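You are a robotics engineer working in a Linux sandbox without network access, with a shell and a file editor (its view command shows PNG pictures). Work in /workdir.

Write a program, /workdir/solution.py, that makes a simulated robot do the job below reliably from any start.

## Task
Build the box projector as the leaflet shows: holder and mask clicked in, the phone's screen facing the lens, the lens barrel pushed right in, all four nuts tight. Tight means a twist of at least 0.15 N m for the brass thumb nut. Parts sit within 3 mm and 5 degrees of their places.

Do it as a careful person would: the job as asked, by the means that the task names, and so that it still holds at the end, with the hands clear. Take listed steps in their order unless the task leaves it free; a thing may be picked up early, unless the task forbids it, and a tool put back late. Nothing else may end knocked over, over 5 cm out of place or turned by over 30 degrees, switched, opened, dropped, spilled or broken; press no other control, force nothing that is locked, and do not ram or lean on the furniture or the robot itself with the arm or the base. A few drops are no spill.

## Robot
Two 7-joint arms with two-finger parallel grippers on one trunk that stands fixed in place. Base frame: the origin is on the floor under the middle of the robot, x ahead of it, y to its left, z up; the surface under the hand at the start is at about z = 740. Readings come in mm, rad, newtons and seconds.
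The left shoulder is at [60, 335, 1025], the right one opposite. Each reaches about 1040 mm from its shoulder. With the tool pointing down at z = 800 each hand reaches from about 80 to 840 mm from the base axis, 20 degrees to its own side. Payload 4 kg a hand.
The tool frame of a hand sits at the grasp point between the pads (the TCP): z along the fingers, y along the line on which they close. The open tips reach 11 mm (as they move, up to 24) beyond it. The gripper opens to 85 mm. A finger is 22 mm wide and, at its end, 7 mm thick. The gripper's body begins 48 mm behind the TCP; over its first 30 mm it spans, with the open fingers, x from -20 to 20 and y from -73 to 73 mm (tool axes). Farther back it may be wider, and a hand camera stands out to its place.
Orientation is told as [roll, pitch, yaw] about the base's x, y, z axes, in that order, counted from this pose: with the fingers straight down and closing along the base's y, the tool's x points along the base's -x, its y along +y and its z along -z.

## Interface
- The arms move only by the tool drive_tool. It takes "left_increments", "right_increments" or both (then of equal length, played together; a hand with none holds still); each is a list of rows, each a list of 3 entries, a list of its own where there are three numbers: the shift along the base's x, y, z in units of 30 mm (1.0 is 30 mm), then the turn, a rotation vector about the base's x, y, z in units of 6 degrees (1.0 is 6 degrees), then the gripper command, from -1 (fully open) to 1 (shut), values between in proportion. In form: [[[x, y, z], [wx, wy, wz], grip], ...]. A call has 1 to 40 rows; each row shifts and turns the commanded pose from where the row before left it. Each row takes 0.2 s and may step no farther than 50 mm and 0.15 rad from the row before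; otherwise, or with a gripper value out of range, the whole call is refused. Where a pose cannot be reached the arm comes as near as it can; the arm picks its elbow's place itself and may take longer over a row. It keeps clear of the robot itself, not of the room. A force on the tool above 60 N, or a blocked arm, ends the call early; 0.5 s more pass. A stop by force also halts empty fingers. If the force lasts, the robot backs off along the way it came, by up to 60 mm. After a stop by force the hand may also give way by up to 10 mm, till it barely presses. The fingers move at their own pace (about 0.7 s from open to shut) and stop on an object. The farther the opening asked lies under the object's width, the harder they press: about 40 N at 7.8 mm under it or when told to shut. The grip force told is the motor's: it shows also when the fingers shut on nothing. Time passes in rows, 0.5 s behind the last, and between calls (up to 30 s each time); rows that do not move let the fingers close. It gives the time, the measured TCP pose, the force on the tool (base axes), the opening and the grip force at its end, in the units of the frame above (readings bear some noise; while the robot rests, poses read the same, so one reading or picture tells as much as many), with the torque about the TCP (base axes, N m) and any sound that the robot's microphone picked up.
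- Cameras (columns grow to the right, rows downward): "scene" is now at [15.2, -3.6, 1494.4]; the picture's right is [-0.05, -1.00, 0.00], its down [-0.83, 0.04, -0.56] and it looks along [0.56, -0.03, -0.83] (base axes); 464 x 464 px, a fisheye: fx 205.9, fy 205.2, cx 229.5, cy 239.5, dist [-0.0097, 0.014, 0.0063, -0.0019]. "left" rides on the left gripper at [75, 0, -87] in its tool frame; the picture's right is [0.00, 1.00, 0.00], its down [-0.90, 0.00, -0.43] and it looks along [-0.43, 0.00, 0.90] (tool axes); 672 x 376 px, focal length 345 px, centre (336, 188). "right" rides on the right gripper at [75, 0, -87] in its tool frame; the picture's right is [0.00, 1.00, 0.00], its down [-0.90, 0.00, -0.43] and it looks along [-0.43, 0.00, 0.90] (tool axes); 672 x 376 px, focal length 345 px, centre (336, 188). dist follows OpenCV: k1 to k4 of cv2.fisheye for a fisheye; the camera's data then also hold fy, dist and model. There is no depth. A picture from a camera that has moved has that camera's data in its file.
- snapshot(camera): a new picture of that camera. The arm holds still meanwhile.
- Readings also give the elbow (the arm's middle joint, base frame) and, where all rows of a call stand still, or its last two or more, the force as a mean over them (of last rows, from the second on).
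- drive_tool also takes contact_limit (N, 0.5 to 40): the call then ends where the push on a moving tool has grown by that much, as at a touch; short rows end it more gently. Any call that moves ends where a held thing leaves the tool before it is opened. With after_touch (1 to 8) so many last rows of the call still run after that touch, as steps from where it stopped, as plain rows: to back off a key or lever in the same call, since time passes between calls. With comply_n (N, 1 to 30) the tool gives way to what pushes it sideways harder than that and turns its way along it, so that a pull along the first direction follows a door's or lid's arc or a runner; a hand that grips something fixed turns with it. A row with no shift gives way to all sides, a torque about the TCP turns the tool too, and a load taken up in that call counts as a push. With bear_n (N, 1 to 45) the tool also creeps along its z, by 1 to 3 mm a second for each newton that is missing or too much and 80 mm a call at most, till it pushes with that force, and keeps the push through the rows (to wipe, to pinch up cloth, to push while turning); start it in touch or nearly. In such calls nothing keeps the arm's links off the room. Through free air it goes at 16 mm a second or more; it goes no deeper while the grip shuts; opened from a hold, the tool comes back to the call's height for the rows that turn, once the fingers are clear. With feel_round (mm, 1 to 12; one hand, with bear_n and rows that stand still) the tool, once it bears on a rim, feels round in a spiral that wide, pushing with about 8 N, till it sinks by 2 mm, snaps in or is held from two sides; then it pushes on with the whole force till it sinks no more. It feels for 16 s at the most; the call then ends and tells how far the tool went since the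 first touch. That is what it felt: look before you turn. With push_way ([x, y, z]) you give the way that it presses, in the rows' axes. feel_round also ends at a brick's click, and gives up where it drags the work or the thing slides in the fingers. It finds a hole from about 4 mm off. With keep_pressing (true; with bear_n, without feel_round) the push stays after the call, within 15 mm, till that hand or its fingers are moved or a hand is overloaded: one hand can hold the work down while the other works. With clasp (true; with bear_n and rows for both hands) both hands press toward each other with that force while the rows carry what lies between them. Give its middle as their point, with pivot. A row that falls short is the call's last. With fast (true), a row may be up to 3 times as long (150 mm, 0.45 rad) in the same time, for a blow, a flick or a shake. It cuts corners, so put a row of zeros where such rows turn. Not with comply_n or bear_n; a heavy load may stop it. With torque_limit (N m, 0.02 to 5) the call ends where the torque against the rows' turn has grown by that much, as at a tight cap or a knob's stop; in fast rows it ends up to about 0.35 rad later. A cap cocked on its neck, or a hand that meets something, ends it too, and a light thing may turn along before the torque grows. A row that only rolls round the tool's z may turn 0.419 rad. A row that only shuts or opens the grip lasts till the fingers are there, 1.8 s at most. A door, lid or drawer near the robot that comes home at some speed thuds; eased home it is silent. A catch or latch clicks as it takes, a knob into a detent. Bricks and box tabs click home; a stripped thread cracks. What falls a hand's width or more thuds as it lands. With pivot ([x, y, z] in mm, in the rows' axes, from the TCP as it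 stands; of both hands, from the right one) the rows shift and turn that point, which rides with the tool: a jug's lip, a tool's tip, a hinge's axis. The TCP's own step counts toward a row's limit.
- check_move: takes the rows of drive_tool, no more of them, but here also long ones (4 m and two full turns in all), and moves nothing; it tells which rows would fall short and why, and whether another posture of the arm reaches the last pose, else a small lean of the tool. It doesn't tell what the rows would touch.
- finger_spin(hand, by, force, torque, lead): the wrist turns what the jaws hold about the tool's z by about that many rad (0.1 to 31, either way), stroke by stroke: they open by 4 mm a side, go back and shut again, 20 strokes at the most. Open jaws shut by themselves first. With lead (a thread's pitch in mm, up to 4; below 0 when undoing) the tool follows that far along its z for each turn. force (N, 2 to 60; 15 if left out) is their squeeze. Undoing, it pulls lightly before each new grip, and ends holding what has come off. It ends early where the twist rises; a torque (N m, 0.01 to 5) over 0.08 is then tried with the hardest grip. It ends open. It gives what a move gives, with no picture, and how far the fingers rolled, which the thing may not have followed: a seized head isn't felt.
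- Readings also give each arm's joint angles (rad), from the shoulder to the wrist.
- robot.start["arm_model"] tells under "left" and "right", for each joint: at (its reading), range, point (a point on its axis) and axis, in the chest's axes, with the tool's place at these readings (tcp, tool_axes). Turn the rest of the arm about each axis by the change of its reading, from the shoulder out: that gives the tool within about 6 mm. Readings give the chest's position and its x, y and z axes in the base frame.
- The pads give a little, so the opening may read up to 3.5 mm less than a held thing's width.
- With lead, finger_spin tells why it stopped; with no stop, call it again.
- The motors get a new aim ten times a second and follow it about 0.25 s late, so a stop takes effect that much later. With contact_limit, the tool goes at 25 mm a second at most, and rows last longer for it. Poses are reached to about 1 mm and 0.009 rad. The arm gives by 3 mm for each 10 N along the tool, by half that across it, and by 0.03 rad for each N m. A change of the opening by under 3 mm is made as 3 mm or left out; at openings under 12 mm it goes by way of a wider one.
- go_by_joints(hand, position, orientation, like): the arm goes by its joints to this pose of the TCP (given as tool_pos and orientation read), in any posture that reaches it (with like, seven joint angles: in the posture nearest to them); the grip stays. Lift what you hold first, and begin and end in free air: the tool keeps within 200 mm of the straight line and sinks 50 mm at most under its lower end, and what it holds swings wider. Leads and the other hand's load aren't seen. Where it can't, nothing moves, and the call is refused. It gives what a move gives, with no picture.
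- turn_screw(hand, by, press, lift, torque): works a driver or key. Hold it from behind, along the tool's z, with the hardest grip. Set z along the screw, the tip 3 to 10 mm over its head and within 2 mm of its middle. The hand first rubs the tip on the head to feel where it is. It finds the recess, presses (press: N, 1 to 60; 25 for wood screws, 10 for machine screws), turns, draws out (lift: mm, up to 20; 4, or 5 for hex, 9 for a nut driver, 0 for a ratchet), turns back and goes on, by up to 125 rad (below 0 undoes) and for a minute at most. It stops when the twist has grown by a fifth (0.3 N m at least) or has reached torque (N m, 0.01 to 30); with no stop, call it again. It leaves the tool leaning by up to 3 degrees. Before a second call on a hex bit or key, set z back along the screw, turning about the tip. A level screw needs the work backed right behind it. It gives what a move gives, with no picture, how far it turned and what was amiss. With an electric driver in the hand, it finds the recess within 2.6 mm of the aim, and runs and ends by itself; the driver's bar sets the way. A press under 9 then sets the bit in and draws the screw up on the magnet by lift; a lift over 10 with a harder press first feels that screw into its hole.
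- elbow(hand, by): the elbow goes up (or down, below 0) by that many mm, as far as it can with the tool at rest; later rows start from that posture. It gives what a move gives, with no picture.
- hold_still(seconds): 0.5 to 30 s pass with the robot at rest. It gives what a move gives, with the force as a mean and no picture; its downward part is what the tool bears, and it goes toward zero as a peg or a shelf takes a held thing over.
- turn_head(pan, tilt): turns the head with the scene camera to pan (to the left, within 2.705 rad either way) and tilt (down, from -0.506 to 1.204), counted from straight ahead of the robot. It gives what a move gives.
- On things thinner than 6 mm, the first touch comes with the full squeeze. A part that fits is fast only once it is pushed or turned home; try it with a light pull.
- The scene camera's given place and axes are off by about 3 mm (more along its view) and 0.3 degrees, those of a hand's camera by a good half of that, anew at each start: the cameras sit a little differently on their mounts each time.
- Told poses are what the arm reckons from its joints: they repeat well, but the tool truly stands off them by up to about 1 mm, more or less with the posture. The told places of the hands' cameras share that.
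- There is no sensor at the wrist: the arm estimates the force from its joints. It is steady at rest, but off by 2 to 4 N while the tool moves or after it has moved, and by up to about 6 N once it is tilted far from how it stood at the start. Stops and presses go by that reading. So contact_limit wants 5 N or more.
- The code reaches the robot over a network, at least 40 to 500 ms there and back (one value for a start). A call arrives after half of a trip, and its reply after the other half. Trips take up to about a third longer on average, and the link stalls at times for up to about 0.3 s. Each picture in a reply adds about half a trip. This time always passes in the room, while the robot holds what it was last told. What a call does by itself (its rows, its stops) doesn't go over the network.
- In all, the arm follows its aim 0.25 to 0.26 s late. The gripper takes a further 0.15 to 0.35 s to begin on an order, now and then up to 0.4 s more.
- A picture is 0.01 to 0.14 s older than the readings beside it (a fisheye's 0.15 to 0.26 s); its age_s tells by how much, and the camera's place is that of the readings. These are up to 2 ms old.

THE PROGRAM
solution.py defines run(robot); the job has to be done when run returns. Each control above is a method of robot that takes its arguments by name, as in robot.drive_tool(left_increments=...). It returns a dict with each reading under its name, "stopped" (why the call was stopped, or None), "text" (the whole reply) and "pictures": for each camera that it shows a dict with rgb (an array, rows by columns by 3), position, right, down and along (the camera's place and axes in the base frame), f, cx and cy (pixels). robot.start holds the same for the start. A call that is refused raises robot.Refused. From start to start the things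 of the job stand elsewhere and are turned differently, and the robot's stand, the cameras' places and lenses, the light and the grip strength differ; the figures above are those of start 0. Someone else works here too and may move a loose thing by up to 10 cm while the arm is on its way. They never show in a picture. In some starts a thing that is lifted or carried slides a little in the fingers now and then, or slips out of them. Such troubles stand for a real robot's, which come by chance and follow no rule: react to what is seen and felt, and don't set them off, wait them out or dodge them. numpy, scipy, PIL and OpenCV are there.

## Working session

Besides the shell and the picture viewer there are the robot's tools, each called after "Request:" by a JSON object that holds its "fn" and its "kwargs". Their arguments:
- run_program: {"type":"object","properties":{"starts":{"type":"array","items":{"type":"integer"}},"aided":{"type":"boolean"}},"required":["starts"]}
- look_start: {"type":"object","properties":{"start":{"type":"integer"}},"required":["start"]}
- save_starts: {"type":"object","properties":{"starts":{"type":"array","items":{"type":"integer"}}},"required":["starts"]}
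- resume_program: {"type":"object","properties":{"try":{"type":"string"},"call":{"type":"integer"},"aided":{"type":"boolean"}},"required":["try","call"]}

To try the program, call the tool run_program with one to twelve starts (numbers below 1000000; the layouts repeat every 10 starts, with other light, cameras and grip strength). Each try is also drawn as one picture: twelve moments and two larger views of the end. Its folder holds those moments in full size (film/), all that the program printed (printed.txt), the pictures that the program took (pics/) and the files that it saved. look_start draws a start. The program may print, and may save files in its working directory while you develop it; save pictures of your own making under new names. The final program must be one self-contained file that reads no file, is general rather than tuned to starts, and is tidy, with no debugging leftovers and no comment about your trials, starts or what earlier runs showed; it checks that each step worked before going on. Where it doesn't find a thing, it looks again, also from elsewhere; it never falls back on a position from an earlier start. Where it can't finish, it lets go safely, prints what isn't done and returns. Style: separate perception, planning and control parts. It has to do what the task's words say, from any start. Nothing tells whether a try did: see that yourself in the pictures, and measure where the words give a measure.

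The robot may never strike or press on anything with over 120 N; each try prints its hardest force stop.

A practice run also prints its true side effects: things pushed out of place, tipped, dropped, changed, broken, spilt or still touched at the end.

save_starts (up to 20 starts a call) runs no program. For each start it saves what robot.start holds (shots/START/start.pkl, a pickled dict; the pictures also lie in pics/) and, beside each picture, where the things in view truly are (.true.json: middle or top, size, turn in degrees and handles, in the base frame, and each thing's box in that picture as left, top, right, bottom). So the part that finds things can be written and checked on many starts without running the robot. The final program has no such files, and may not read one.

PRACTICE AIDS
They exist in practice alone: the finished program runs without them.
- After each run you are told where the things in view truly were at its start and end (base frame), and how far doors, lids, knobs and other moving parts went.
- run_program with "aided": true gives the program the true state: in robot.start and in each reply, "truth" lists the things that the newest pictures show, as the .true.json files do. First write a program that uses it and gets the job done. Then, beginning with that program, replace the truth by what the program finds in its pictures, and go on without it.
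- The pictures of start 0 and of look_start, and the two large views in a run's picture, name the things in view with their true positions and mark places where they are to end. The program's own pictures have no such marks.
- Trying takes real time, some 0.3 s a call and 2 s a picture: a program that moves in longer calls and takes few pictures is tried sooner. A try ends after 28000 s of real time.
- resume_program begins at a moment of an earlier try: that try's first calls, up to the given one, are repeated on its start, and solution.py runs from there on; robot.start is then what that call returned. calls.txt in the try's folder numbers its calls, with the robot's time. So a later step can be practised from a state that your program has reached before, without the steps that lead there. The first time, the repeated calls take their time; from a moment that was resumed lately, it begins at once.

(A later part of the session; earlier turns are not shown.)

```bash
cd /workdir/dev; cat s5_control.py; cat devlog.py
```

```text
# ======================================================================================
# Control
# ======================================================================================

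class Link:
    """The robot's calls and its latest readings."""

    def __init__(self, robot):
        self.robot = robot
        self.readings = robot.start
        self.clicks = 0

    def call(self, name, **arguments):
        try:
            reply = getattr(self.robot, name)(**arguments)
        except self.robot.Refused as refusal:
            raise Trouble(f"{name} was refused: {refusal}") from None
        if "left_tool_pos" in reply:
            self.readings = reply
        self.clicks += any("heard" in line and ("snap" in line or "click" in line) for line in reply["text"].splitlines())
        log_call(name, arguments, reply)  #DEV
        return reply


class Arm:
    """One arm, moved in the frame of the base plate."""

    def __init__(self, link, side):
        self.link, self.side = link, side
        start = link.readings
        chest = pose_of(start["chest position"], np.transpose(start["chest axes"]))
        self.joints = Kinematics(start["arm_model"][side], chest, self.told)
        self.joints.side = side  #DEV
        self.mount = pose_of(CAMERA_AT, self.told[:3, :3].T @ camera_axes(start["pictures"][side]))
        self.told_mount = self.mount  #DEV
        self.wood = USUAL_WOOD
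        self.at_rest = True
        self.take_stock()

    def take_stock(self):
        """Further moves count from where the hand and its fingers are."""
        self.aim = self.told
        self.grip = 1.0 if self.read("grasp_force") > 5 else 1 - 2 * min(self.opening / FULL_OPENING, 1)

    def read(self, name):
        return self.link.readings[f"{self.side}_{name}"]

    @property
    def told(self):
        return pose_of(self.read("tool_pos"), Rotation.from_euler("xyz", self.read("orientation")).as_matrix() @ TOOL_DOWN)

    @property
    def tool(self):
        return inverse(self.joints.frame) @ self.told

    @property
    def angles(self):
        return np.array(self.read("joint angles"))

    @property
    def opening(self):
        return self.read("opening")

    @property
    def hand(self):
        return hand_solid(round(self.opening))

    def holds(self, width):
        return max(width - 4.5, width / 2) < self.opening < width + 3

    def look(self):
        if not self.at_rest:
            self.wait()
        picture = self.link.call("snapshot", camera=self.side)["pictures"][self.side]
        view = View(picture, self.tool, self.mount, self.opening, self.wood)
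        log_view(self, view)  #DEV
        return view

    def drive(self, poses, step=25.0, angle=5.0, rest=0, **options):
        """Goes through the poses on straight lines, then rests for some rows. False if it was stopped."""
        aims = list(along([self.aim, *(self.joints.frame @ pose for pose in poses)], step, angle))
        aims += aims[-1:] * rest
        changes = [difference(b, a) for a, b in zip(aims, aims[1:])]
        rows = [[(change[:3] / 30).tolist(), (change[3:] / 6).tolist(), float(self.grip)] for change in changes]
        self.at_rest = False
        for first in range(0, len(rows), 40):
            reply = self.link.call("drive_tool", **{f"{self.side}_increments": rows[first:first + 40]}, **options)
            if reply["stopped"] or "out of reach" in reply["text"]:
                self.aim = self.told
                return False
        self.aim = aims[-1]
        return True

    def move(self, *poses, step=25.0, rest=0):
        if not self.drive(poses, step, rest=rest) and apart(self.tool, poses[-1])[0] > 4:
            raise Trouble("the arm did not get there")

    def feel(self, pose, limit=8.0, step=5.0):
        """Goes to the pose unless it meets something on the way. True if it got there."""
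        return self.drive([pose], step, contact_limit=limit)

    def feel_round(self, way, force):
        """Presses along the way and feels round in a small spiral, until the load has sunk or is held."""
        self.drive([], rest=2, bear_n=force, feel_round=3, push_way=(self.joints.frame[:3, :3] @ way).tolist())
        self.aim = self.told

    def jaws(self, opening):
        self.grip = 1 - 2 * opening / FULL_OPENING
        self.drive([], rest=1)

    def open_wide(self):
        if self.opening < FULL_OPENING - 3:
            self.jaws(FULL_OPENING)

    def spin(self, torque):
        """Screws on with the fingers. True if the nut withstood the torque, or most of it."""
        self.at_rest = False
        reply = self.link.call("finger_spin", hand=self.side, by=31, force=15, torque=torque, lead=1.0)
        self.aim, self.grip = self.told, 1 - 2 * self.opening / FULL_OPENING
        reason = reply["stopped"] or ""
        slipped = re.search(r"too hard.* ([\d.]+) N m", reason)
        if reason and not slipped and "torque asked for" not in reason:
            raise Trouble(f"the nut cannot be turned: {reason}")
        return bool(reason) and (not slipped or float(slipped[1]) > 0.7 * torque)

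    def wait(self, seconds=0.9):
        self.link.call("hold_still", seconds=seconds)
        self.at_rest = True

    def go_by_joints(self, angles, pose=None, halvings=2):
        """Where the robot refuses the move, it is made in halves, and at last by rows along the same path."""
        pose = self.joints.forward(angles)[0] if pose is None else pose
        told = self.joints.frame @ pose
        orientation = Rotation.from_matrix(told[:3, :3] @ TOOL_DOWN).as_euler("xyz")
        self.at_rest = False
        try:
            reply = self.link.call("go_by_joints", hand=self.side, position=told[:3, 3].tolist(),
                                   orientation=orientation.tolist(), like=angles.tolist())
        except Trouble as trouble:
            note("REFUSED", trouble, self.angles, angles)  #DEV
            if halvings == 0:
                return self.move(*self.joints.forward(np.linspace(self.angles, angles, 8))[1:-1], pose)
            self.go_by_joints((self.angles + angles) / 2, None, halvings - 1)
            return self.go_by_joints(angles, pose, halvings - 1)
        self.aim = told
        if reply["stopped"] or apart(self.told, told)[0] > 4:
            self.aim = self.told
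            raise Trouble(f"the arm was stopped on its way: {reply['stopped']}")

    def travel(self, poses, solids, obstacles, other):
        """Goes through free air to the first of the poses, in a posture that suits them all."""
        strain, angles = self.joints.posture(np.array(poses))
        if strain == np.inf:
            raise Trouble("out of reach")
        obstacles = [*obstacles, Solid(other.hand.boxes, other.tool)]
        *stops, last = joint_route(self.joints, self.angles, angles[0], solids, obstacles, other.joints.skeleton(other.angles))
        for stop in stops:
            self.go_by_joints(stop)
        self.go_by_joints(last, poses[0])


import pickle, time
np.set_printoptions(precision=2, suppress=True, linewidth=220)
LOG = open("log.txt", "w")
def dev_start(robot):
    DEV["aided"] = bool(robot.start.get("truth"))
    rng = DEV["rng"] = np.random.default_rng(int(robot.start["pictures"]["left"]["rgb"].sum()))
    DEV["drops"] = {int(k): str(rng.choice(["lift", "mid", "hover"], p=(.4, .4, .2))) for k in rng.choice(17, N_DROPS, replace=False, p=np.array([2,3,3,1,1,1,1,2,2,3,3,3,2,1,1,1,1]) / 31)} if DEV["aided"] else {}
    note("DROPS", DEV["drops"])
N_DROPS = 3
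LADDER = True
def dev_drop(builder, when):
    step = 17 - len(builder.left_to_do)
    want = DEV["drops"].get(step)
    if want is None or (want == "hover") != (when == "hover"): return
    del DEV["drops"][step]
    h = builder.handling; arm = h.arm
    if want == "mid":
        goal = h.place.laden[2]
        shift = (goal - arm.tool)[:3, 3] * DEV["rng"].uniform(.15, .85); shift[2] = max(shift[2], 0) + 10
        arm.drive([shifted(arm.tool, shift)])
    if want == "lift":
        arm.drive([shifted(arm.tool, -DEV["rng"].uniform(0, 50) * Z)], contact_limit=8)
    note("DROP", h.kind.name, want, h.pose[:3, 3])
    arm.jaws(min(h.grasp.width + 14, 85)); arm.jaws(0); h.part.pose = h.pose
    h.check_grip()
def dev_ladder(h):
    if not DEV["aided"]: return False
    if DEV.get("ladder") or not LADDER:
        return True
    DEV["ladder"] = True
    arm = h.arm
    for torque in (.1, .1, .1, .1, .15, .2, .25, .3):
        if torque == .1 and DEV.get("met"): continue
        r = arm.link.call("finger_spin", hand=arm.side, by=31, force=15, torque=torque, lead=1.0)
        DEV["met"] = DEV.get("met") or bool(r["stopped"])
        arm.at_rest = False; arm.aim, arm.grip = arm.told, 1 - 2 * arm.opening / FULL_OPENING
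        views, screens = h.workplace.look_at_box(arm, h.part)
        fit = locate(h.kind.shape, h.part.pose, views, (1, 1, 3, 0.5, 0.5, 0.1), screens, reach=4)
        z = np.clip(difference(fit.pose, h.place.pose)[2], 0, 5)
        note("LADDER", torque, r["stopped"], r["fingers rolled"], "z %.1f" % z, truth_error(h.kind, h.place.pose, arm))
        h.part.pose = shifted(h.place.pose, z * Z)
        arm.move(pose_of((h.part.pose @ h.grasp.hold)[:3, 3] - Z, tool_axes(heading_of(-arm.tool[:3, 0]), 0)), step=5)
    return True
DEV = {"n": 0, "calls": 0, "truth": None, "t0": time.time(), "clock": 0}
def note(*a):
    print("[%d %.0f %.0f %.0f]" % (DEV["calls"], DEV["clock"], time.time() - DEV["t0"], time.process_time()), *a, file=LOG, flush=True)
def log_call(name, arguments, reply):
    DEV["calls"] += 1
    DEV["clock"] = reply.get("clock", DEV["clock"])
    if reply.get("truth"): DEV["truth"] = reply["truth"]
    extra = [l for l in reply["text"].split("\n") if not l.startswith(("left_", "right_", "chest", "head", "clock", "left joints", "right joints"))]
    side = arguments.get("hand") or arguments.get("camera") or ("left" if "left_increments" in arguments else "right")
    if name not in ("snapshot", "hold_still"):
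        opts = {k: v for k, v in arguments.items() if k not in ("left_increments", "right_increments", "hand", "position", "orientation", "like", "push_way")}
        if name == "go_by_joints": opts = "dq %.2f" % np.abs(np.array(arguments["like"]) - reply[side + "_joint angles"]).max()
        note("  .", name[:5], side[0], opts or "", reply[side + "_tool_pos"], "F", reply[side + "_contact_force"], "T", reply[side + "_ft_torque"], "o", reply[side + "_opening"], "q", np.array(reply[side + "_joint angles"]), [e[:60] if "changed by as much" in e else e[:300] for e in extra] or "")
def log_view(arm, view):
    view.name = "v%03d" % DEV["n"]; DEV["n"] += 1
    pickle.dump(dict(rgb=view.rgb, f=view.focal, cx=view.centre[0] + .5, cy=view.centre[1] + .5, tool=view.tool, mount=view.mount, opening=view.opening,
                     wood=view.wood, side=arm.side, frame=arm.joints.frame, truth=DEV["truth"]), open(view.name + ".pkl", "wb"))
    note("  . look", arm.side[0], view.name)
def truth_of(word, near=None, frame=None):
    ts = [t for t in DEV["truth"] or [] if word in t["name"]]
    if not ts: return None
    f = (lambda c: np.array(c)) if frame is None else (lambda c: apply(inverse(frame), c))
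    if near is not None: ts.sort(key=lambda t: np.linalg.norm(f(t["centre"]) - near))
    return f(ts[0]["centre"]), ts[0]["yaw"], ts[0]["tilt"]
WORDS = {"holder": "holder", "phone": "phone", "mask": "mask", "post": "post", "blue panel": "blue", "plain red panel": "plain", "lens panel": "lens panel", "lens barrel": "barrel", "lid": "lid", "nut": "nut"}
def truth_error(kind, pose, arm):
    ts = [t for t in DEV["truth"] or [] if WORDS[kind.name] in t["name"] and (kind.name != "phone" or "holder" not in t["name"])]
    if not ts: return ""
    base = [t for t in DEV["truth"] if t["name"] == "projector base"]
    if base: DEV["base"] = pose_of((*base[0]["centre"][:2], 761), turn(Z, -90))
    cs = [apply(inverse(DEV.get("base", arm.joints.frame)), t["centre"]) - pose[:3, 3] for t in ts]
    k = int(np.argmin(np.linalg.norm(cs, axis=1)))
    return "TRUE-fit %s yaw %s tilt %s" % (cs[k].round(1), ts[k]["yaw"], ts[k]["tilt"])
```

```bash
cd /workdir/dev; sed -n 1,330p s6_job.py
```

```text
@dataclass(eq=False)
class Part:
    """pushes: how often it has been put into its seat."""
    kind: Kind
    pose: np.ndarray
    seated: bool = False
    pushes: int = 0

    @property
    def solid(self):
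        return Solid(self.kind.shape.boxes, self.pose)


class Workplace:
    """The two arms, what they know of the table, and how they look it over.
    lost: parts as they were last known; refuted: those of them that a close look did not show."""

    BASE_HEIGHT = 761.0
    AREA = box((-595, 595), (-365, 215), 0)

    def __init__(self, robot):
        self.link = Link(robot)
        self.arms = self.left, self.right = [Arm(self.link, side) for side in ("left", "right")]
        self.base = Solid(BASE.boxes, np.eye(4))
        self.fixtures = [self.base, *fixtures()]
        self.parts, self.lost, self.refuted = [], [], []
        self.random = np.random.default_rng(0)

    def other(self, arm):
        return self.right if arm is self.left else self.left

    def solids(self, without=None, give=0.0):
        """All that is known to be on the table. give: how far loose parts may be brushed aside."""
        parts = [part for part in self.parts if part is not without]
        return self.fixtures + [Solid(part.kind.shape.boxes + give * (not part.seated) * np.array([[1], [-1]]), part.pose) for part in parts]

    def lose(self, part):
        if part in self.parts:
            self.parts.remove(part)
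            self.lost.append(part)

    def travel(self, arm, poses, load=(), without=None):
        """Through free air, high enough to pass over things that are not known yet."""
        unknown = Solid([box(3000, 3000, (TABLE_TOP, 75))], np.eye(4))
        arm.travel(poses, [arm.hand, *load], [*self.solids(without), unknown], self.other(arm))

    def rise(self, arm):
        """Takes an empty hand out to free air."""
        if arm.hand.corners(arm.tool)[:, 2].min() < SAFE_HEIGHT - 5:
            other = self.other(arm)
            way = empty_way(arm.joints, arm.tool, round(arm.opening), [*self.solids(), Solid(other.hand.boxes, other.tool)])[1]
            if not way:
                clear = shifted(arm.tool, -30 * arm.tool[:3, 2])
                way = [arm.tool, clear, shifted(clear, max(SAFE_HEIGHT - arm.hand.corners(clear)[:, 2].min(), 0) * Z)]
            arm.drive(way[1:], 12)

    def park(self, arm):
        """Takes the hand out to its own side, open."""
        aside = inverse(arm.joints.frame) @ pose_of((380, 560 if arm is self.left else -560, 1060), tool_axes(180, 0))
        if apart(arm.tool, aside)[0] > 10:
            self.rise(arm)
            arm.open_wide()
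            self.travel(arm, [aside])

    def make_room(self, arm):
        """Gets the arm ready to go anywhere. If it is in the other one's way, it is parked first."""
        self.rise(arm)
        try:
            self.park(self.other(arm))
        except Trouble:
            self.park(arm)
            self.park(self.other(arm))

    def watch(self, arm, carry, part):
        """Brings the free hand's camera to bear on the seat."""
        other = self.other(arm)
        for pose in lookouts(other.joints, arm.joints, carry, self.solids(part))[:6]:
            try:
                note("watch", pose[:3, 3], heading_of(pose[:3, 0]))  #DEV
                return self.travel(other, [pose])
            except Trouble:
                continue

    def tour(self, arm, poses):
        """Views from those of the poses that the arm can get to."""
        self.make_room(arm)
        arm.open_wide()
        views = []
        for pose in poses:
            try:
                self.travel(arm, [pose])
            except Trouble as trouble:
                note("view skipped", pose[:3, 3], trouble)  #DEV
                continue
            views.append(arm.look())
        return views

    def base_sightings(self):
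        for arm in self.arms:
            yield arm.look()
        for arm, x, y in ((self.left, 560, 100), (self.left, 420, 250), (self.right, 560, -150), (self.right, 420, -300)):
            self.park(self.other(arm))
            self.travel(arm, [viewpoint((x, y, self.BASE_HEIGHT), 430, 180, 0)])
            yield arm.look()

    def get_bearings(self):
        """Finds the base plate, and measures each arm and its camera against it. Returns the views taken."""
        sightings = (find_base(view, self.BASE_HEIGHT) for view in self.base_sightings())
        base = next((pose for pose in sightings if pose is not None), None)
        if base is None:
            raise Trouble("the base plate is not found")
        for arm in self.arms:
            arm.joints.frame = pose_of(base[:3, 3], turn(Z, heading_of(base[:3, 0])))
        taken = []
        for arm, flank in ((self.left, 0), (self.right, 180)):
            stations = ((300, 270, 0), (280, flank, 25), (290, 90, 45), (260, 90, 15), (300, 270, 15))
            views = self.tour(arm, [viewpoint(np.zeros(3), *station) for station in stations])
            arm.mount, plate = calibrate(views)
            note("calibrated", arm.side, difference(arm.mount, arm.told_mount), difference(plate, np.eye(4)))  #DEV
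            arm.joints.frame = arm.joints.frame @ plate
            for view in views:
                view.mount, view.tool = arm.mount, inverse(plate) @ view.tool
            arm.wood = wood_colour(views)
            for view in views:
                view.wood = arm.wood
            taken += views
        return taken

    def anchor(self, arm, view, screens):
        """Takes the arm's small errors in this posture, and any shift of the base plate, out of its frame."""
        screens = [solid for solid in screens if solid is not self.base]
        fit = refine(BASE, np.eye(4), [view], (1.5, 1.5, 0.7, 0.05, 0.05, 0.2), screens, spans=(5, 3, 2, 2))
        note("  anchor", arm.side, difference(fit.pose, np.eye(4)), "q %.2f" % fit.quality, fit.count)  #DEV
        if fit.quality > 0.5 and fit.count > 20:
            view.tool = inverse(fit.pose) @ view.tool
            arm.joints.frame = arm.joints.frame @ fit.pose

    def look_at_box(self, arm, part, hold=None):
        """Views of a part at the box from the working hand and from the waiting one, and what may hide it."""
        other = self.other(arm)
        views = [arm.look(), other.look()]
        if hold is not None:
            part.pose = arm.tool @ inverse(hold)
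        screens = self.solids(part)
        self.anchor(arm, views[0], [*screens, part.solid])
        self.anchor(other, views[1], [*screens, part.solid, Solid(arm.hand.boxes, arm.tool)])
        views[1].blocked.append(Solid(arm.hand.boxes, arm.tool))
        return views, screens

    def missing(self, kind):
        return kind.count - sum(part.kind is kind for part in self.parts)

    def rounds(self, near):
        """Ever wider rounds of views, each with the area to be searched."""
        def overhead(arm, places):
            return self.tour(arm, [viewpoint((x, y, 0), 350, 90, 25) for x, y in places])

        if near is not None:
            x, y = np.clip(near[:2], (-400, -200), (400, 60))
            arm = self.left if x < 0 else self.right
            views = overhead(arm, [(x - 90, y - 70), (x + 90, y - 70), (x + 90, y + 30), (x - 90, y + 30)])
            views += self.tour(arm, [viewpoint((x, y, 0), 320, 270, 0)])
            yield views, box(around(x, 480), (y - 240, min(y + 240, self.AREA[1, 1])), 0)
        views = overhead(self.right, [(150, 100), (350, 100), (350, -100), (150, -130)])
        views += overhead(self.left, [(-120, 90), (-260, 60), (-400, 90), (-420, -130), (-270, -170), (-120, -130)])
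        yield views, self.AREA
        views = overhead(self.left, [(0, -40), (0, -240), (-250, -260), (-500, -220), (-520, 0), (-330, -30)])
        views += overhead(self.right, [(250, -250), (480, -220), (500, 20), (250, 0)])
        yield views, self.AREA

    def check_racks(self, views):
        """Takes in those of the missing parts that stand in their racks."""
        free = [(kind, rack) for kind in KINDS for rack in kind.racks
                if self.missing(kind) and all(apart(part.pose, rack)[0] > 10 for part in self.parts)]
        for kind, rack in free:
            screens = self.solids() + [Solid(other.shape.boxes, pose) for other, pose in free if pose is not rack]
            fits = [keep_level(kind, pose, views, screens) for pose in (rack, turned(rack, turn(Z, 180)))]
            fit = max(fits, key=lambda fit: fit.quality + 0.1 * (fit is fits[0]))
            note("rack", kind.name, [round(f.quality, 2) for f in fits], fit.count, difference(fit.pose, rack))  #DEV
            if fit.quality > 0.6 and self.missing(kind):
                self.parts.append(Part(kind, fit.pose))

    def look_for(self, kind, views, area):
        """Takes in the missing parts of a kind. What a close look has refuted twice is passed over."""
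        phantoms = [part for part in self.refuted if sum(apart(part.pose, other.pose)[0] < 10 for other in self.refuted) > 1]
        things = [part.solid for part in self.parts + phantoms]
        hints = kind.racks + [part.pose for part in self.lost if part.kind is kind][-2:]
        poses = detect(kind, self.missing(kind), views, self.fixtures, things, area, hints, self.random)
        self.parts += [Part(kind, pose) for pose in poses]

    def take_inventory(self, views, area):
        """Strikes out loose parts that are no longer where they were, and looks for the missing ones."""
        for part in [part for part in self.parts if not part.seated]:
            fit = find_again(part.kind, part.pose, views, self.solids(part))
            if fit.count > 150 and fit.quality < 0.3:
                note("gone", part.kind.name, part.pose[:3, 3], fit.quality, fit.count)  #DEV
                self.lose(part)
        self.check_racks(views)
        for kind in KINDS:
            if self.missing(kind):
                self.look_for(kind, views, area)

    def survey(self, kinds, near=None, views=()):
        """Looks for the missing parts of these kinds, first near a place if one is given."""
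        views = list(views)
        for more, area in self.rounds(near):
            views += more
            self.take_inventory(views, area)
            if not any(map(self.missing, kinds)):
                return
        self.refuted.clear()


class Handling:
    """One part in one hand, from the grasp to the release."""

    TORQUE = 0.25
    TRIALS = np.array([(0, 0), (0, 0), (1.3, 0), (-1.3, 0), (0, 1.3), (0, -1.3), (1.5, 1.5), (-1.5, -1.5), (1.5, -1.5), (-1.5, 1.5)])

    def __init__(self, workplace, part, carry):
        self.workplace, self.part, self.kind = workplace, part, part.kind
        self.arm = next(arm for arm in workplace.arms if arm.joints is carry.arm)
        self.carry = carry
        self.grasp, self.pick, self.place, self.seat = carry.grasp, carry.pick, carry.place, carry.seat
        self.hold = carry.grasp.hold
        self.held = self.handed_over = False

    @property
    def pose(self):
        return self.arm.tool @ inverse(self.hold)

    @property
    def height(self):
        """How far the part is from home, along the way in."""
        return (self.pose - self.place.pose)[:3, 3] @ self.seat.way

    def tool_at(self, height, offset=(0, 0)):
        way = self.seat.way
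        return shifted(self.place.pose, height * way + offset[0] * np.cross(Y, way) + offset[1] * Y) @ self.hold

    def check_grip(self):
        if not self.arm.holds(self.grasp.width):
            raise Gone(f"the {self.kind.name} is not in the fingers")

    def shut(self):
        """A plate that is held by its edges gets half the squeeze."""
        self.arm.jaws(self.grasp.width - 4.5 if self.grasp.edgewise else 0)

    def take(self):
        """Looks at the part twice on the way down, and grasps it."""
        workplace, arm, part, pick = self.workplace, self.arm, self.part, self.pick
        workplace.make_room(arm)
        arm.jaws(pick.opening)
        workplace.travel(arm, pick.empty[::-1] + pick.laden[1:])
        tool, clear, _ = pick.empty
        planned, correction, views = part.pose, np.eye(4), []
        for share in (1.0, 0.4):
            if not arm.drive([correction @ shifted(tool, share * (clear - tool)[:3, 3])], 12, contact_limit=10):
                raise Trouble(f"the hand met something over the {self.kind.name}")
            views.append(arm.look())
            fit = find_again(self.kind, part.pose, views, workplace.solids(part))
            note("approach", self.kind.name, difference(fit.pose, planned), "q %.2f" % fit.quality, fit.count, truth_error(self.kind, fit.pose, arm))  #DEV
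            if fit.quality < (0.22 if self.kind.racked(fit.pose) else 0.4) and (fit.count > 40 or share < 1):
                workplace.lose(part)
                workplace.refuted.append(part)
                raise Trouble(f"the {self.kind.name} is no longer in its place")
            part.pose = self.kind.nearest_alike(fit.pose, planned)
            correction = part.pose @ inverse(planned)
            if max(apart(part.pose, planned)) > 8:
                raise Gone(f"the {self.kind.name} lies otherwise than it seemed")
        arm.aim = arm.told
        if not arm.feel(correction @ shifted(tool, 1.5 * self.grasp.edgewise * tool[:3, 2])):
            raise Trouble(f"the hand met something at the {self.kind.name}")
        self.shut()
        self.held = True
        self.check_grip()
        self.hold = inverse(correction @ pick.pose) @ arm.tool

    def take_over(self, giver):
        """Grasps the part while the other hand holds it out."""
        arm = self.arm
        arm.jaws(self.pick.opening)
        self.workplace.travel(arm, self.pick.empty[::-1])
        giver.sight()
        tool = self.part.pose @ self.hold
        if arm.feel(shifted(tool, -40 * tool[:3, 2])) and arm.feel(tool):
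            self.shut()
        if not arm.holds(self.grasp.width):
            arm.jaws(self.pick.opening)
            arm.drive([shifted(arm.tool, -70 * tool[:3, 2])], 12)
            raise Trouble(f"the {self.kind.name} could not be handed over")
        self.held = self.handed_over = True
        self.hold = inverse(self.part.pose) @ arm.tool

    def stays_in_seat(self):
        """Whether the part was grasped in its seat. If so, it is pushed home from there."""
        if not self.seat.holds(self.pose):
            return False
        self.place = self.carry.place = dataclasses.replace(self.pick, pose=self.kind.nearest_alike(self.seat.pose, self.pose))
        return True

    def lift(self):
        correction = self.arm.tool @ inverse(self.pick.laden[0])
        if not self.arm.drive([correction @ self.pick.laden[1]], 8, contact_limit=20):
            raise Trouble(f"the {self.kind.name} does not come free")
        self.arm.drive([correction @ self.pick.laden[2]])
        self.check_grip()

    def bring(self):
        """Carries the part to the free air over its seat."""
        load = [Solid(self.kind.shape.boxes, inverse(self.hold))]
        self.workplace.travel(self.arm, self.place.laden[::-1] + self.place.empty[1:], load, self.part)
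        self.part.pose = self.pose
        self.check_grip()

    def sight(self):
        """Measures how the part sits in the hand."""
        self.check_grip()
        self.hold = between_pads(self.hold, self.grasp.hold)
        views, screens = self.workplace.look_at_box(self.arm, self.part, self.hold)
        fit = find_in_hand(self.kind, self.pose, self.arm.tool, views, screens)
        note("sight", self.kind.name, "slid", difference(fit.pose, self.pose), "off", difference(fit.pose, self.place.pose), "q %.2f" % fit.quality, fit.count, truth_error(self.kind, fit.pose, self.arm))  #DEV
        if fit.quality < 0.35:
            raise Trouble(f"the {self.kind.name} is not seen in the hand")
        self.part.pose, self.hold = fit.pose, inverse(fit.pose) @ self.arm.tool

    def in_line(self):
        change = difference(self.pose, self.place.pose)
```

```bash
cd /workdir/dev; sed -n 330,600p s6_job.py
```

```text
        change = difference(self.pose, self.place.pose)
        return np.linalg.norm(np.cross(change[:3], self.seat.way)) < 3.2 and np.linalg.norm(change[3:]) < 3

    def line_up(self, offset):
        """Brings the part just over the mouth of its seat."""
        for _ in range(4):
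            self.sight()
            shift, angle = apart(self.arm.tool, self.tool_at(self.seat.depth + 5, offset))
            self.arm.aim = self.arm.told
            if shift < 3 and angle < 1:
                break
            self.arm.feel(self.tool_at(self.seat.depth + 5, offset), 10)
        in_hand = inverse(self.hold)
        if self.seat.thread and (abs(in_hand[0, 3]) > 2.2 or abs(in_hand[0, 2]) > 0.1):
            raise Gone("the nut sits askew in the fingers")
        self.arm.move(self.tool_at(self.seat.depth + 2, offset), step=5)

    def slide(self, height, offset, limit, step):
        self.arm.feel(self.tool_at(height, offset), limit, step)
        note("  slide to", height, "at", difference(self.pose, self.place.pose), "F", self.arm.read("contact_force"))  #DEV
        self.check_grip()
        return self.height < height + 2.2

    def enter(self, offset):
        """Slides the part in for as long as it should go freely."""
        seat = self.seat
        if seat.depth - seat.snap - seat.thread < 5:
            return True
        if not self.slide(seat.depth - 5, offset, 10, 1.5):
            return False
        if seat.depth < 20:
            return True
        self.sight()
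        return self.in_line() and self.height < seat.depth - 2 and self.slide(7, offset, 10, 5)

    def push_home(self, offset):
        """Pushes with the seat's force, and again harder if the part stands proud or has not clicked."""
        seat, link = self.seat, self.workplace.link
        clicks = link.clicks
        for force in (seat.force, 1.3 * seat.force):
            self.slide(seat.thread - 3 - 0.6 * force, offset, force, 1.5)
            if seat.pocket and self.height < 7:
                self.arm.feel_round(-seat.way, force)
                note("  felt round", difference(self.pose, self.place.pose))  #DEV
            if link.clicks > clicks and self.height < 2.5:
                return True
            self.sight()
            if not self.in_line() or self.height > seat.depth - 1 + seat.thread:
                break
            if self.height < seat.thread + (1.6 if force == seat.force and not seat.snap else 2.4 * (force > seat.force)):
                return True
        return False

    def insert(self):
        """Puts the part in; if it does not go, draws it out and tries a little to one side."""
        if self.seat.thread and self.height < self.seat.thread + 1.5:
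            return
        for trial, offset in enumerate(self.TRIALS):
            if trial > 0 or self.height > self.seat.depth + 4:
                self.line_up(offset)
            if (self.height < self.seat.depth - 5 or self.enter(offset)) and self.push_home(offset):
                return
            note("RETRY")  #DEV
            if not self.arm.feel(shifted(self.arm.tool, max(self.seat.depth + 7 - self.height, 4) * self.seat.way), 15):
                raise Trouble(f"the {self.kind.name} is stuck")
        raise Trouble(f"the {self.kind.name} does not go in")

    def set_down(self):
        self.arm.feel(self.tool_at(10), 10)
        self.arm.feel(self.tool_at(-8), 6, 1.5)
        self.check_grip()
        if self.height > 4:
            raise Trouble(f"the {self.kind.name} met something on its way down")

    def tighten(self):
        """Spins a nut until it is seen to be down and has withstood the torque twice."""
        arm, proofs = self.arm, 0
        self.held = False
        for _ in range(9):
            if dev_ladder(self): return  #DEV
            tight = arm.spin(self.TORQUE)
            views, screens = self.workplace.look_at_box(arm, self.part)
            fit = locate(self.kind.shape, self.part.pose, views, (1, 1, 3, 0.5, 0.5, 0.1), screens, reach=4)
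            change = difference(fit.pose, self.place.pose)
            note("spun", tight, change, "q %.2f" % fit.quality, "tool", arm.tool[:3, 3], truth_error(self.kind, fit.pose, arm))  #DEV
            if fit.quality < 0.35 or np.linalg.norm(change[:2]) > 3.5:
                self.workplace.lose(self.part)
                raise Gone("the nut is off its rod")
            self.part.pose = shifted(self.place.pose, np.clip(change[2], 0, self.seat.thread) * Z)
            proofs += tight and change[2] < 2
            if proofs == 2:
                return
            upright = tool_axes(heading_of(-arm.tool[:3, 0]), 0)
            arm.aim = arm.told
            arm.move(pose_of((self.part.pose @ self.grasp.hold)[:3, 3] - Z, upright), step=5)
        if proofs == 0:
            raise Trouble("the nut does not get tight")

    def release(self):
        """Opens, and draws the hand back to where it can see the part."""
        arm = self.arm
        if self.held:
            self.part.pose = self.pose
            arm.jaws(self.place.opening)
            self.held = False
        tool, clear, _ = self.place.empty
        arm.move(shifted(arm.tool, (clear - tool)[:3, 3]), step=12)

    def is_home(self):
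        """Whether the part is seen in its seat. Each further push home makes up for some doubt in the pictures."""
        views, screens = self.workplace.look_at_box(self.arm, self.part)
        fit = find_seated(self.kind, self.place.pose, views, screens)
        shift, angle = apart(fit.pose, self.place.pose)
        note("HOME", self.kind.name, difference(fit.pose, self.place.pose), "q %.2f" % fit.quality, fit.count, truth_error(self.kind, self.place.pose, self.arm))  #DEV
        doubt = min(self.part.pushes, 2)
        home = fit.quality > 0.4 - 0.07 * doubt and shift < 2.8 + 0.7 * doubt and angle < 4.5 + doubt
        home = home or bool(DEV.get('aided') and self.seat.thread)  #DEV
        self.part.pose = self.place.pose if home else fit.pose
        self.part.pushes += 1
        return home

    def put_back(self):
        """After a trouble: returns a part that is still in the hand to where it was taken from."""
        arm, seat = self.arm, self.seat
        if apart(self.pose, self.pick.pose)[0] > 10:
            if seat is not None and seat.height_of(self.pose) < seat.depth + 10:
                arm.feel(shifted(arm.tool, (seat.depth + 14 - self.height) * seat.way), 15)
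            lowest = apply(self.pose, self.kind.shape.corners)[:, 2].min()
            arm.feel(shifted(arm.tool, max(SAFE_HEIGHT - lowest, 0) * Z), 20)
            self.place, self.seat = self.pick, Seat(self.kind, self.pick.pose)
            self.workplace.park(self.workplace.other(arm))
            self.bring()
            self.set_down()
        self.place = self.pick
        self.release()

    def let_go(self):
        """Opens the hand; a part that is still in it is first lowered onto what lies below."""
        arm = self.arm
        if arm.holds(self.grasp.width):
            arm.feel(shifted(arm.tool, (TABLE_TOP - self.pose[2, 3]) * Z), 6, 3)
        self.part.pose, self.held = self.pose, False
        arm.jaws(min(max(self.pick.opening, arm.opening + 8), FULL_OPENING))
        self.workplace.lose(self.part)


class Builder:
    """Goes through the leaflet, and deals with what goes wrong."""

    ATTEMPTS = 12

    def __init__(self, robot):
        self.workplace = Workplace(robot)
        self.left_to_do = leaflet_steps()
        self.handling = None

    def choose(self, seat):
        """A loose part for the seat, and the first carry on its way there."""
        workplace = self.workplace
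        arms = [arm.joints for arm in workplace.arms]
        loose = [part for part in workplace.parts if part.kind is seat.kind and not part.seated]
        for give, plan in itertools.product((0, 5), (best_carry, plan_regrasp, plan_handover)):
            options = [(part, plan(arms, part.pose, seat, workplace.solids(part, give))) for part in loose]
            options = [option for option in options if option[1] is not None]
            if options:
                return min(options, key=lambda option: option[1].cost)
        for part in loose:
            workplace.lose(part)
        raise Trouble(f"no way to bring a {seat.kind.name} to its place" if loose else f"no {seat.kind.name} is found")

    def fetch(self, part, carry, seat):
        """Takes the part, hands it over if need be, and brings it over the place where it is to be left."""
        first = self.handling = Handling(self.workplace, part, carry)
        note("CARRY", seat.kind.name, first.arm.side, part.pose[:3, 3], "->", first.place.pose[:3, 3], "cost %.1f" % carry.cost, carry.grasp.width, "onward" if carry.onward else "")  #DEV
        first.take()
        if carry.seat is seat and first.stays_in_seat():
            return
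        first.lift()
        dev_drop(self, "lift")  #DEV
        first.bring()
        dev_drop(self, "hover")  #DEV
        if carry.onward is not None:
            second = Handling(self.workplace, part, carry.onward)
            second.take_over(first)
            self.handling = second
            first.release()
            self.workplace.park(first.arm)
            second.bring()

    def leave(self, seat):
        """Puts the fetched part into its seat, or down at a stop on the way there. True if it is home."""
        handling, part = self.handling, self.handling.part
        if handling.seat is not seat:
            handling.set_down()
            handling.release()
            part.pose = laid_flat(part.kind.shape, part.pose)
            return False
        self.workplace.watch(handling.arm, handling.carry, part)
        if seat.way @ Z < 0.5 and seat.height_of(handling.pose) > seat.depth:
            handling.arm.feel(handling.place.laden[1], 10)
        handling.insert()
        if seat.thread:
            handling.tighten()
        handling.release()
        part.seated = handling.is_home()
        return part.seated

    def recover(self, trouble):
        """Frees the hand safely."""
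        handling, arm = self.handling, self.handling.arm
        arm.wait()
        arm.aim = arm.told
        holding = handling.held and arm.holds(handling.grasp.width)
        if not isinstance(trouble, Gone) and holding == handling.held:
            arm.joints.shunned.append((handling.place if holding else handling.pick).empty[0])
        if holding and not handling.handed_over:
            with contextlib.suppress(Trouble):
                handling.put_back()
        if handling.held:
            handling.let_go()
        self.workplace.rise(arm)

    def fill(self, seat):
        near = None
        for _ in range(self.ATTEMPTS):
            self.handling = None
            try:
                if self.workplace.missing(seat.kind):
                    self.workplace.survey([seat.kind], near)
                self.fetch(*self.choose(seat), seat)
                if self.leave(seat):
                    return
            except Trouble as trouble:
                note("TROUBLE", trouble)  #DEV
                print(f"Trying again: {trouble}.")
                near = self.handling and self.handling.part.pose[:3, 3]
                if self.handling:
                    self.recover(trouble)
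        raise Trouble(f"the {seat.kind.name} could not be fitted")

    def build(self):
        self.workplace.survey(KINDS, views=self.workplace.get_bearings())
        while self.left_to_do:
            self.fill(self.left_to_do[0])
            self.left_to_do.pop(0)

    def clear_hands(self):
        for arm in self.workplace.arms:
            try:
                self.workplace.make_room(self.workplace.other(arm))
            except Trouble as trouble:
                print(f"The {arm.side} hand stays where it is: {trouble}.")


def run(robot):
    dev_start(robot)  #DEV
    builder = Builder(robot)
    try:
        builder.build()
        print("The projector is built.")
    except Trouble as trouble:
        print(f"Stopped: {trouble}. Not done: {', '.join(seat.kind.name for seat in builder.left_to_do)}.")
    builder.clear_hands()
    note("END real", time.time() - DEV["t0"])  #DEV
```

```bash
cd /workdir/dev; cat lg; ./lg 019 137 | grep -v '] \. ' | grep -n -i 'nut\|TROUBLE' | cut -c1-260 | tail -70; cat t_q.py
```

```text
#!/bin/bash
# lg run start [from] [to]: short log
f=$(ls -d /workdir/runs/$1*_start$2)/log.txt
awk -v a=${3:-0} -v b=${4:-999999} '{n=substr($1,2)+0; if(n>=a&&n<=b)print}' $f | sed 's/\[ */[/g; s/  */ /g; s/ \]/]/g'
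20:[62 138 288 36] detected nut [-146.08 22.96 -5.38] [-0. -0. 1.] q 0.86 1301
23:[62 138 326 44] detected nut [-168.12 97.87 -5.41] [0. 0. 1.] q 0.85 715
24:[62 138 326 44] detected nut [-249.97 -18.96 -5.38] [-0. 0. 1.] q 0.73 894
27:[62 138 354 50] detected nut [-210.18 -159.99 -13.94] [-0. -0. 1.] q 0.73 281
76:[145 344 620 103] TROUBLE the mask is not in the fingers
228:[442 904 1459 144] TROUBLE the blue panel is not in the fingers
286:[574 1166 1780 171] TROUBLE the plain red panel is not in the fingers
356:[723 1440 2105 195] CARRY nut right [-210.18 -159.99 -13.94] -> [98. 70. 88.] cost 10.7 24.5 
357:[730 1457 2117 195] approach nut [0.94 -0.97 -0.2 0.31 -0.39 0.34] q 0.83 80 TRUE-fit [0.2 1. 0.1] yaw -102.0 tilt 0
358:[733 1461 2120 195] approach nut [0.9 -0.76 -0.03 0.52 -0.57 0.65] q 0.87 161 TRUE-fit [0.3 0.8 -0.] yaw -102.0 tilt 0
362:[743 1482 2146 196] sight nut slid [0. -0.43 -1.04 1. -0.08 0.] off [0.01 -0.22 32.85 0.91 -0.23 -0.02] q 0.74 132 TRUE-fit [-0. 0.2 0.2] yaw 131.0 tilt 1
365:[747 1485 2152 196] sight nut slid [-0.07 -0.03 -0.07 -0.09 0.03 0.] off [-0.14 -0.31 10.87 0.25 0.39 -0.05] q 0.74 127 TRUE-fit [0.1 0.3 0.1] yaw 131.0 tilt 0
369:[752 1490 2174 196] sight nut slid [-0.01 -0.02 0.03 0.01 -0.05 0.] off [-0.1 -0.41 4.92 -0.14 -0.32 -0.08] q 0.81 128 TRUE-fit [1.1 0.4 0.1] yaw 131.0 tilt 0
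393:[791 1777 2729 199] HOME nut [-0.1 -0.16 -0.37 -0.07 -0.04 0.] q 0.82 163 TRUE-fit [1. -1. 0.] yaw -39.0 tilt 0
394:[791 1777 2732 203] CARRY nut left [-249.97 -18.96 -5.38] -> [-98. 70. 88.] cost 3.1 24.5 
395:[798 1797 2745 203] approach nut [0.27 -1.65 0.68 -0.53 0.06 -0.58] q 0.76 81 TRUE-fit [0.7 1.6 -0.3] yaw 147.0 tilt 0
396:[801 1801 2749 203] approach nut [0.37 -1.84 0.5 -1.01 0.04 -0.99] q 0.80 162 TRUE-fit [0.6 1.8 -0.1] yaw 147.0 tilt 0
400:[811 1819 2770 204] sight nut slid [0.02 -0.44 -0.89 0.79 -0.03 -0.] off [-0.3 0.99 32.48 0.9 0.11 0.05] q 0.82 139 TRUE-fit [1.3 0. 0.5] yaw 147.0 tilt 1
403:[815 1823 2775 204] sight nut slid [0.04 0.12 0.14 -0.02 -0.16 -0.] off [-0.24 -0.09 10.84 0.42 -0.02 0.02] q 0.85 136 TRUE-fit [1.2 0.1 0.2] yaw 147.0 tilt 1
407:[820 1828 2787 205] sight nut slid [0.07 -0.3 -0.34 -0.27 -0.07 0.] off [-0.21 -0.14 4.89 -0.36 0.01 -0.02] q 0.84 139 TRUE-fit [1.2 0.1 0.1] yaw 147.0 tilt 0
410:[824 1832 2794 205] HOME nut [0.16 0.85 -0.95 -0.07 0.25 0.] q 0.11 163 TRUE-fit [2. 1. 75.] yaw 147.0 tilt 2
411:[824 1832 2796 207] CARRY nut left [-168.12 97.87 -5.41] -> [98. -70. 88.] cost 3.1 24.5 
412:[830 1849 2808 207] approach nut [-0.56 0.22 -1.02 -0.14 0.24 -0.07] q 0.89 81 TRUE-fit [23.7 -75.1 1.4] yaw 140.0 tilt 0
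413:[833 1854 2811 207] approach nut [-0.86 0.23 -1.52 -0.22 0.28 -0.02] q 0.87 162 TRUE-fit [24. -75.1 1.9] yaw 140.0 tilt 0
417:[845 1873 2837 208] sight nut slid [0.21 -0.09 0.94 -0.51 1.54 -0.] off [-0.8 -0.45 34.46 -0.57 1.27 -0.11] q 0.79 101 TRUE-fit [1.8 140.5 -34.5] yaw -38.0 tilt 0
420:[849 1877 2842 208] sight nut slid [0.29 0. 0.2 0.31 -0.91 -0.] off [0.28 0.23 11.04 0.38 -0.53 -0.09] q 0.68 101 TRUE-fit [0.7 139.8 -11.] yaw -38.0 tilt 0
424:[854 1882 2856 209] sight nut slid [-0.22 -0.13 0.04 -0.17 0.61 -0.] off [-0.28 0.18 5.24 -0.07 0.24 0.2] q 0.82 93 TRUE-fit [1.3 139.8 -5.2] yaw -38.0 tilt 0
427:[858 1886 2864 209] HOME nut [1.42 0.2 0.18 -0.31 0.16 -0.] q 0.19 164 TRUE-fit [1. 140. 0.] yaw -39.0 tilt 0
428:[858 1886 2865 209] CARRY nut left [-146.08 22.96 -5.38] -> [-98. -70. 88.] cost 4.6 24.5 
429:[866 1902 2885 210] approach nut [0.39 0.37 -0.06 0.01 0.02 0.] q 0.27 14 TRUE-fit [0.7 -0.3 0.4] yaw 140.0 tilt 0
430:[869 1907 2889 210] approach nut [0.36 0.38 -0.11 0.02 0.04 0.] q 0.27 14 TRUE-fit [0.7 -0.3 0.5] yaw 140.0 tilt 0
431:[869 1907 2889 210] TROUBLE the nut is no longer in its place
434:[887 1941 2930 215] detected nut [-145.73 23.22 -5.37] [-0. -0. 1.] q 0.82 412
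435:[887 1941 2947 232] TROUBLE no way to bring a nut to its place
438:[919 2023 3030 240] detected nut [-145.89 23.09 -6.03] [-0. 0. 1.] q 0.83 441
439:[919 2023 3047 257] TROUBLE no way to bring a nut to its place
442:[951 2106 3126 265] detected nut [-145.85 23.3 -6.78] [-0. 0. 1.] q 0.79 442
443:[951 2106 3147 285] TROUBLE no way to bring a nut to its place
446:[983 2193 3221 294] detected nut [-145.97 23.16 -6.85] [-0. 0. 1.] q 0.86 442
447:[983 2193 3242 314] TROUBLE no way to bring a nut to its place
450:[1015 2281 3312 323] detected nut [-145.92 23.19 -6.78] [-0. 0. 1.] q 0.86 442
451:[1015 2281 3332 343] TROUBLE no way to bring a nut to its place
454:[1047 2368 3407 351] detected nut [-145.79 23.2 -6.79] [0. 0. 1.] q 0.80 441
455:[1047 2368 3428 372] TROUBLE no way to bring a nut to its place
458:[1079 2457 3500 382] detected nut [-145.75 23.07 -6.5] [0. 0.01 1.] q 0.85 444
459:[1079 2457 3523 403] TROUBLE no way to bring a nut to its place
462:[1111 2546 3593 411] detected nut [-145.83 23.22 -6.27] [0. 0.01 1.] q 0.78 444
463:[1111 2546 3615 432] TROUBLE no way to bring a nut to its place
466:[1143 2634 3682 439] detected nut [-145.9 23.03 -6.34] [0. 0.01 1.] q 0.74 441
467:[1143 2634 3702 459] TROUBLE no way to bring a nut to its place
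470:[1175 2719 3768 467] detected nut [-145.77 23.23 -6.64] [0. 0.01 1.] q 0.82 444
471:[1175 2719 3791 488] TROUBLE no way to bring a nut to its place
474:[1207 2808 3869 497] detected nut [-145.77 23.1 -6.25] [0. 0. 1.] q 0.82 441
475:[1207 2808 3891 519] TROUBLE no way to bring a nut to its place
from t_p import *
arms=[kin(7,'left'),kin(7,'right')]
steps=leaflet_steps()
obs=[Solid(BASE.boxes,np.eye(4)),*fixtures()]+[Solid(st.kind.shape.boxes,st.pose) for st in steps[:16]]
for z in (-5,-5.4,-6.5):
  for yaw in (0,7):
    pose=pose_of((-145.8,23.2,z),turn(Z,yaw))
    t0=time.time(); c=best_carry(arms,pose,steps[16],obs); print(z,yaw,c and (c.arm.side,c.cost,describe(c.pick.laden[0]),describe(c.place.laden[0])),time.time()-t0)
    print([len(pick_stations(a,NUT,pose,obs).cheapest(16)) for a in arms],[len(place_stations(a,steps[16],obs).cheapest(16)) for a in arms])
print(len(grasps_of(NUT)))
```

```bash
cd /workdir/dev; cat t_p.py; cat common.py; cat ed.py; cat build.py
```

```text
"""plans for the dropped poses, in a realistic state of the build"""
from common import *
import common,glob,sys,time
K={k.name:k for k in KINDS}
if not os.path.exists('dropped.pkl'):
    rng=np.random.default_rng(0); out=[]
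    for f in sorted(glob.glob('/workdir/runs/017_start*/drop*.pkl')):
        d=pickle.load(open(f,'rb')); run=f.split('/')[-2]; kind=K[d['kind']]; vs=[lv(run,n) for n in d['views']]
        ps=detect(kind,1,vs,[Solid(BASE.boxes,np.eye(4)),*fixtures()],[Solid(K[k].shape.boxes,p) for k,p in d['parts']],d['area'],[],rng)
        if ps: out.append((int(run[-1]),d['views'][0],kind.name,ps[0]))
    pickle.dump(out,open('dropped.pkl','wb'))
def state(s,kind,pose):
    steps=leaflet_steps(); i=[k for k,st in enumerate(steps) if st.kind is kind][0]
    obs=[Solid(BASE.boxes,np.eye(4)),*fixtures()]; parts=[Solid(st.kind.shape.boxes,st.pose) for st in steps[:i]]
    later={st.kind.name for st in steps[i:]}
    loose=[Solid(K[k].shape.boxes,p) for k,p in pickle.load(open('found%d.pkl'%s,'rb')) if k in later and (k!=kind.name or (kind is BLUE and p[1,3]>150))]
    return steps[i],obs+parts+loose,min([Solid(kind.shape.boxes,pose).gap(o,np.eye(4)[None]) for o in parts] or [9])
if __name__=='__main__':
  for s,n,name,pose in pickle.load(open('dropped.pkl','rb')):
    if len(sys.argv)>1 and name not in sys.argv[1].split(',') and '%d:%d'%(s,n) not in sys.argv[1].split(','): continue
    kind=K[name]; arms=[kin(s,'left'),kin(s,'right')]; seat,obs,g=state(s,kind,pose)
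    if g<-3: obs=[o for o in obs[:5]]+[o for o in obs[5:] if Solid(kind.shape.boxes,pose).gap(o,np.eye(4)[None])>-3]
    t0=time.time(); c=best_carry(arms,pose,seat,obs) or plan_regrasp(arms,pose,seat,obs); t1=time.time(); how='direct' if c and c.seat is seat else 'rest'
    if c is None: c=plan_handover(arms,pose,seat,obs); how='handover'
    npk=[len(pick_stations(a,kind,pose,obs).cheapest(16)) for a in arms] if c is None else ''
    print('%d:%d'%(s,n),name,pose[:3,3].round(),pose[2,:3].round(1),'(clash)' if g<-3 else '',(how,c.arm.side,round(c.cost,1),c.grasp.width,describe(c.pick.laden[0])[:8]) if c else 'NONE picks %s'%npk,'%.1f %.1fs'%(t1-t0,time.time()-t1),flush=True)
import pickle,os
note=lambda *a:None
for _f in ['s1_geometry.py','s2_kit.py','s3_perception.py','s4_planning.py','s5_control.py','s6_job.py']:
    if os.path.exists('/workdir/dev/'+_f): exec(compile(open('/workdir/dev/'+_f).read(),_f,'exec'))
from v import load,sheet,rect,bgr
np.set_printoptions(precision=2,suppress=True,linewidth=200)
BASES={0:(560,55),1:(610,155),2:(560,-45),3:(610,105),4:(560,55),5:(610,155),6:(610,5),7:(610,55),8:(610,155),9:(560,5)}
def trueB(s): return pose_of((*BASES[s%10],761),turn(Z,-90))
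def camera_pose(p): return pose_of(p['position'],camera_axes(p))
def on_tool(s,side):
    d=pickle.load(open(f'/workdir/shots/{s}/start.pkl','rb'))
    tool=pose_of(d[side+'_tool_pos'],Rotation.from_euler('xyz',d[side+'_orientation']).as_matrix()@TOOL_DOWN)
    return inverse(tool)@camera_pose(d['pictures'][side])
ME=pickle.load(open('/workdir/dev/me.pkl','rb'))
def vw(s,n,run='007_start%d',side=None):
    p=load(run%s if '%' in run else run,n); side=side or p.get('side','left')
    ot=on_tool(s,side); v=View(p,inverse(trueB(s))@camera_pose(p)@inverse(ot),ot@ME[s,side[0].upper()],p.get('opening',85)); v.truth=p.get('truth'); return v
def draw(shape,pose,view,screens=(),s=2,im=None,col=(0,255,0)):
    if im is None: im=cv2.resize(view.rgb[...,::-1],None,fx=s,fy=s,interpolation=cv2.INTER_CUBIC)
    e,px,n=visible_edges(shape,pose,view,screens)
    for u in px: cv2.circle(im,(int(round((u[0]+.5)*s-.5)),int(round((u[1]+.5)*s-.5))),0 if s<2 else 1,col,-1)
    return im
def zoom(shape,pose,view,w=440,h=330,screens=()):
    e,px,n=visible_edges(shape,pose,view,screens)
    lo,hi=px.min(0)-8,px.max(0)+8; s=min(w/(hi-lo)[0],h/(hi-lo)[1],6); c=(lo+hi)/2
    M=np.array([[s,0,w/2-s*c[0]],[0,s,h/2-s*c[1]]]); im=cv2.warpAffine(view.rgb[...,::-1].copy(),M,(w,h),flags=cv2.INTER_CUBIC)
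    for u in px@M[:,:2].T+M[:,2]: cv2.circle(im,(int(round(u[0])),int(round(u[1]))),1,(0,255,0),-1)
    return im
def kin(s,side):
    d=pickle.load(open(f'/workdir/shots/{s}/start.pkl','rb'))
    tool=pose_of(d[side+'_tool_pos'],Rotation.from_euler('xyz',d[side+'_orientation']).as_matrix()@TOOL_DOWN)
    k=Kinematics(d['arm_model'][side],pose_of(d['chest position'],np.array(d['chest axes']).T),tool); k.side=side; k.frame=trueB(s); return k
def true_parts(s):
    """approximate poses in B from the saved truth"""
    tr={}
    for n in ['Ls0','Ls1','Ls2','Ls3','Lc0']:
        for t in load('007_start%d'%s,n)['truth']: tr[(t['name'],tuple(t['centre']))]=t
    out=[]; iB=inverse(trueB(s))
    for (n,c),t in tr.items():
        k=POST if 'post' in n else NUT if 'nut' in n else LID if 'lid' in n else HOLDER if 'holder' in n else None
        if k is None: continue
        R=turn(Z,t['yaw'])
        if k is POST and t['tilt']==90: R=R@turn(X,90)
        if k is HOLDER and t['tilt']==90: R=R@turn(Y,90)
        out.append((k,iB@pose_of(c,R)))
    if s==0: out.append((NUT,iB@pose_of((690,233,756))))
    if s==8: out.append((NUT,iB@pose_of((708,323,756))))
    for k in (PHONE,MASK,BLUE,RED,LENS,BARREL): out+=[(k,r) for r in k.racks]
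    return out
def describe(t):
    z=t[:3,2]; return 'tilt %3.0f camup %4.1f camdir %4.0f'%(np.degrees(np.arccos(-z[2].clip(-1,1))),t[2,0],np.degrees(np.arctan2(t[1,0],t[0,0])))
def lv(run,n):
    p=load(run,'v%03d'%n); v=View(p,p['tool'],p['mount'],p['opening'],p.get('wood',USUAL_WOOD)); v.truth=p['truth']; v.frame=p['frame']; v.side=p['side']; return v
def sub(f,a,b,n=1):
    s=open('/workdir/dev/'+f).read(); assert a in s,(f,a); open('/workdir/dev/'+f,'w').write(s.replace(a,b,n))
def cut(f,start,end,new):
    s=open('/workdir/dev/'+f).read(); a=s.index(start); b=s.index(end,a) if end else len(s); open('/workdir/dev/'+f,'w').write(s[:a]+new+s[b:])
import sys,re
final='final' in sys.argv
job=[a for a in sys.argv[1:] if a.endswith('.py')] or ['s6_job.py']
src=open('/workdir/dev/s1_geometry.py').read()
if not final: src+=open('/workdir/dev/devlog.py').read()
for f in ['s2_kit.py','s3_perception.py','s4_planning.py','s5_control.py']+job: src+=open('/workdir/dev/'+f).read()
if final: src=''.join(l for l in src.splitlines(True) if '#DEV' not in l)
compile(src,'solution.py','exec')
open('/workdir/solution.py','w').write(src)
print(len(src.splitlines()),'lines')
```

```bash
cd /workdir/runs; for d in 018_start* 019_start* 016_start* 015_start*; do [ -f $d/log.txt ] || continue; echo "$d: snaps $(grep -c -i 'heard.*\(snap\|click\)' $d/log.txt) homes $(grep -c 'HOME \(holder\|mask\)' $d/log.txt)"; done; grep -h -o -i "'[^']*heard[^']*'" 018_start*/log.txt 019_start*/log.txt | sed 's/[0-9.]\+/N/g' | sort | uniq -c | sort -rn | head -20; ls -d 01*_start* | cut -c1-3 | uniq -c
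```

```text
018_start120: snaps 2 homes 2
018_start121: snaps 2 homes 2
018_start122: snaps 2 homes 2
018_start123: snaps 2 homes 2
019_start130: snaps 2 homes 2
019_start131: snaps 0 homes 0
019_start132: snaps 2 homes 2
019_start133: snaps 2 homes 2
019_start134: snaps 1 homes 1
019_start135: snaps 2 homes 2
019_start136: snaps 1 homes 2
019_start137: snaps 3 homes 2
019_start138: snaps 2 homes 2
019_start139: snaps 2 homes 2
019_start140: snaps 0 homes 0
019_start141: snaps 2 homes 2
016_start110: snaps 2 homes 2
016_start111: snaps 0 homes 0
016_start112: snaps 2 homes 2
016_start113: snaps 2 homes 2
016_start114: snaps 2 homes 2
016_start115: snaps 2 homes 2
016_start116: snaps 2 homes 2
016_start117: snaps 2 homes 2
016_start118: snaps 2 homes 2
016_start119: snaps 2 homes 2
015_start103: snaps 2 homes 2
015_start104: snaps 2 homes 2
     27 'heard: snap'
     21 'heard: thud'
      1 'heard: pop'
      1 010
      1 011
      1 012
      1 013
      5 014
      2 015
     10 016
     10 017
      4 018
     12 019
```

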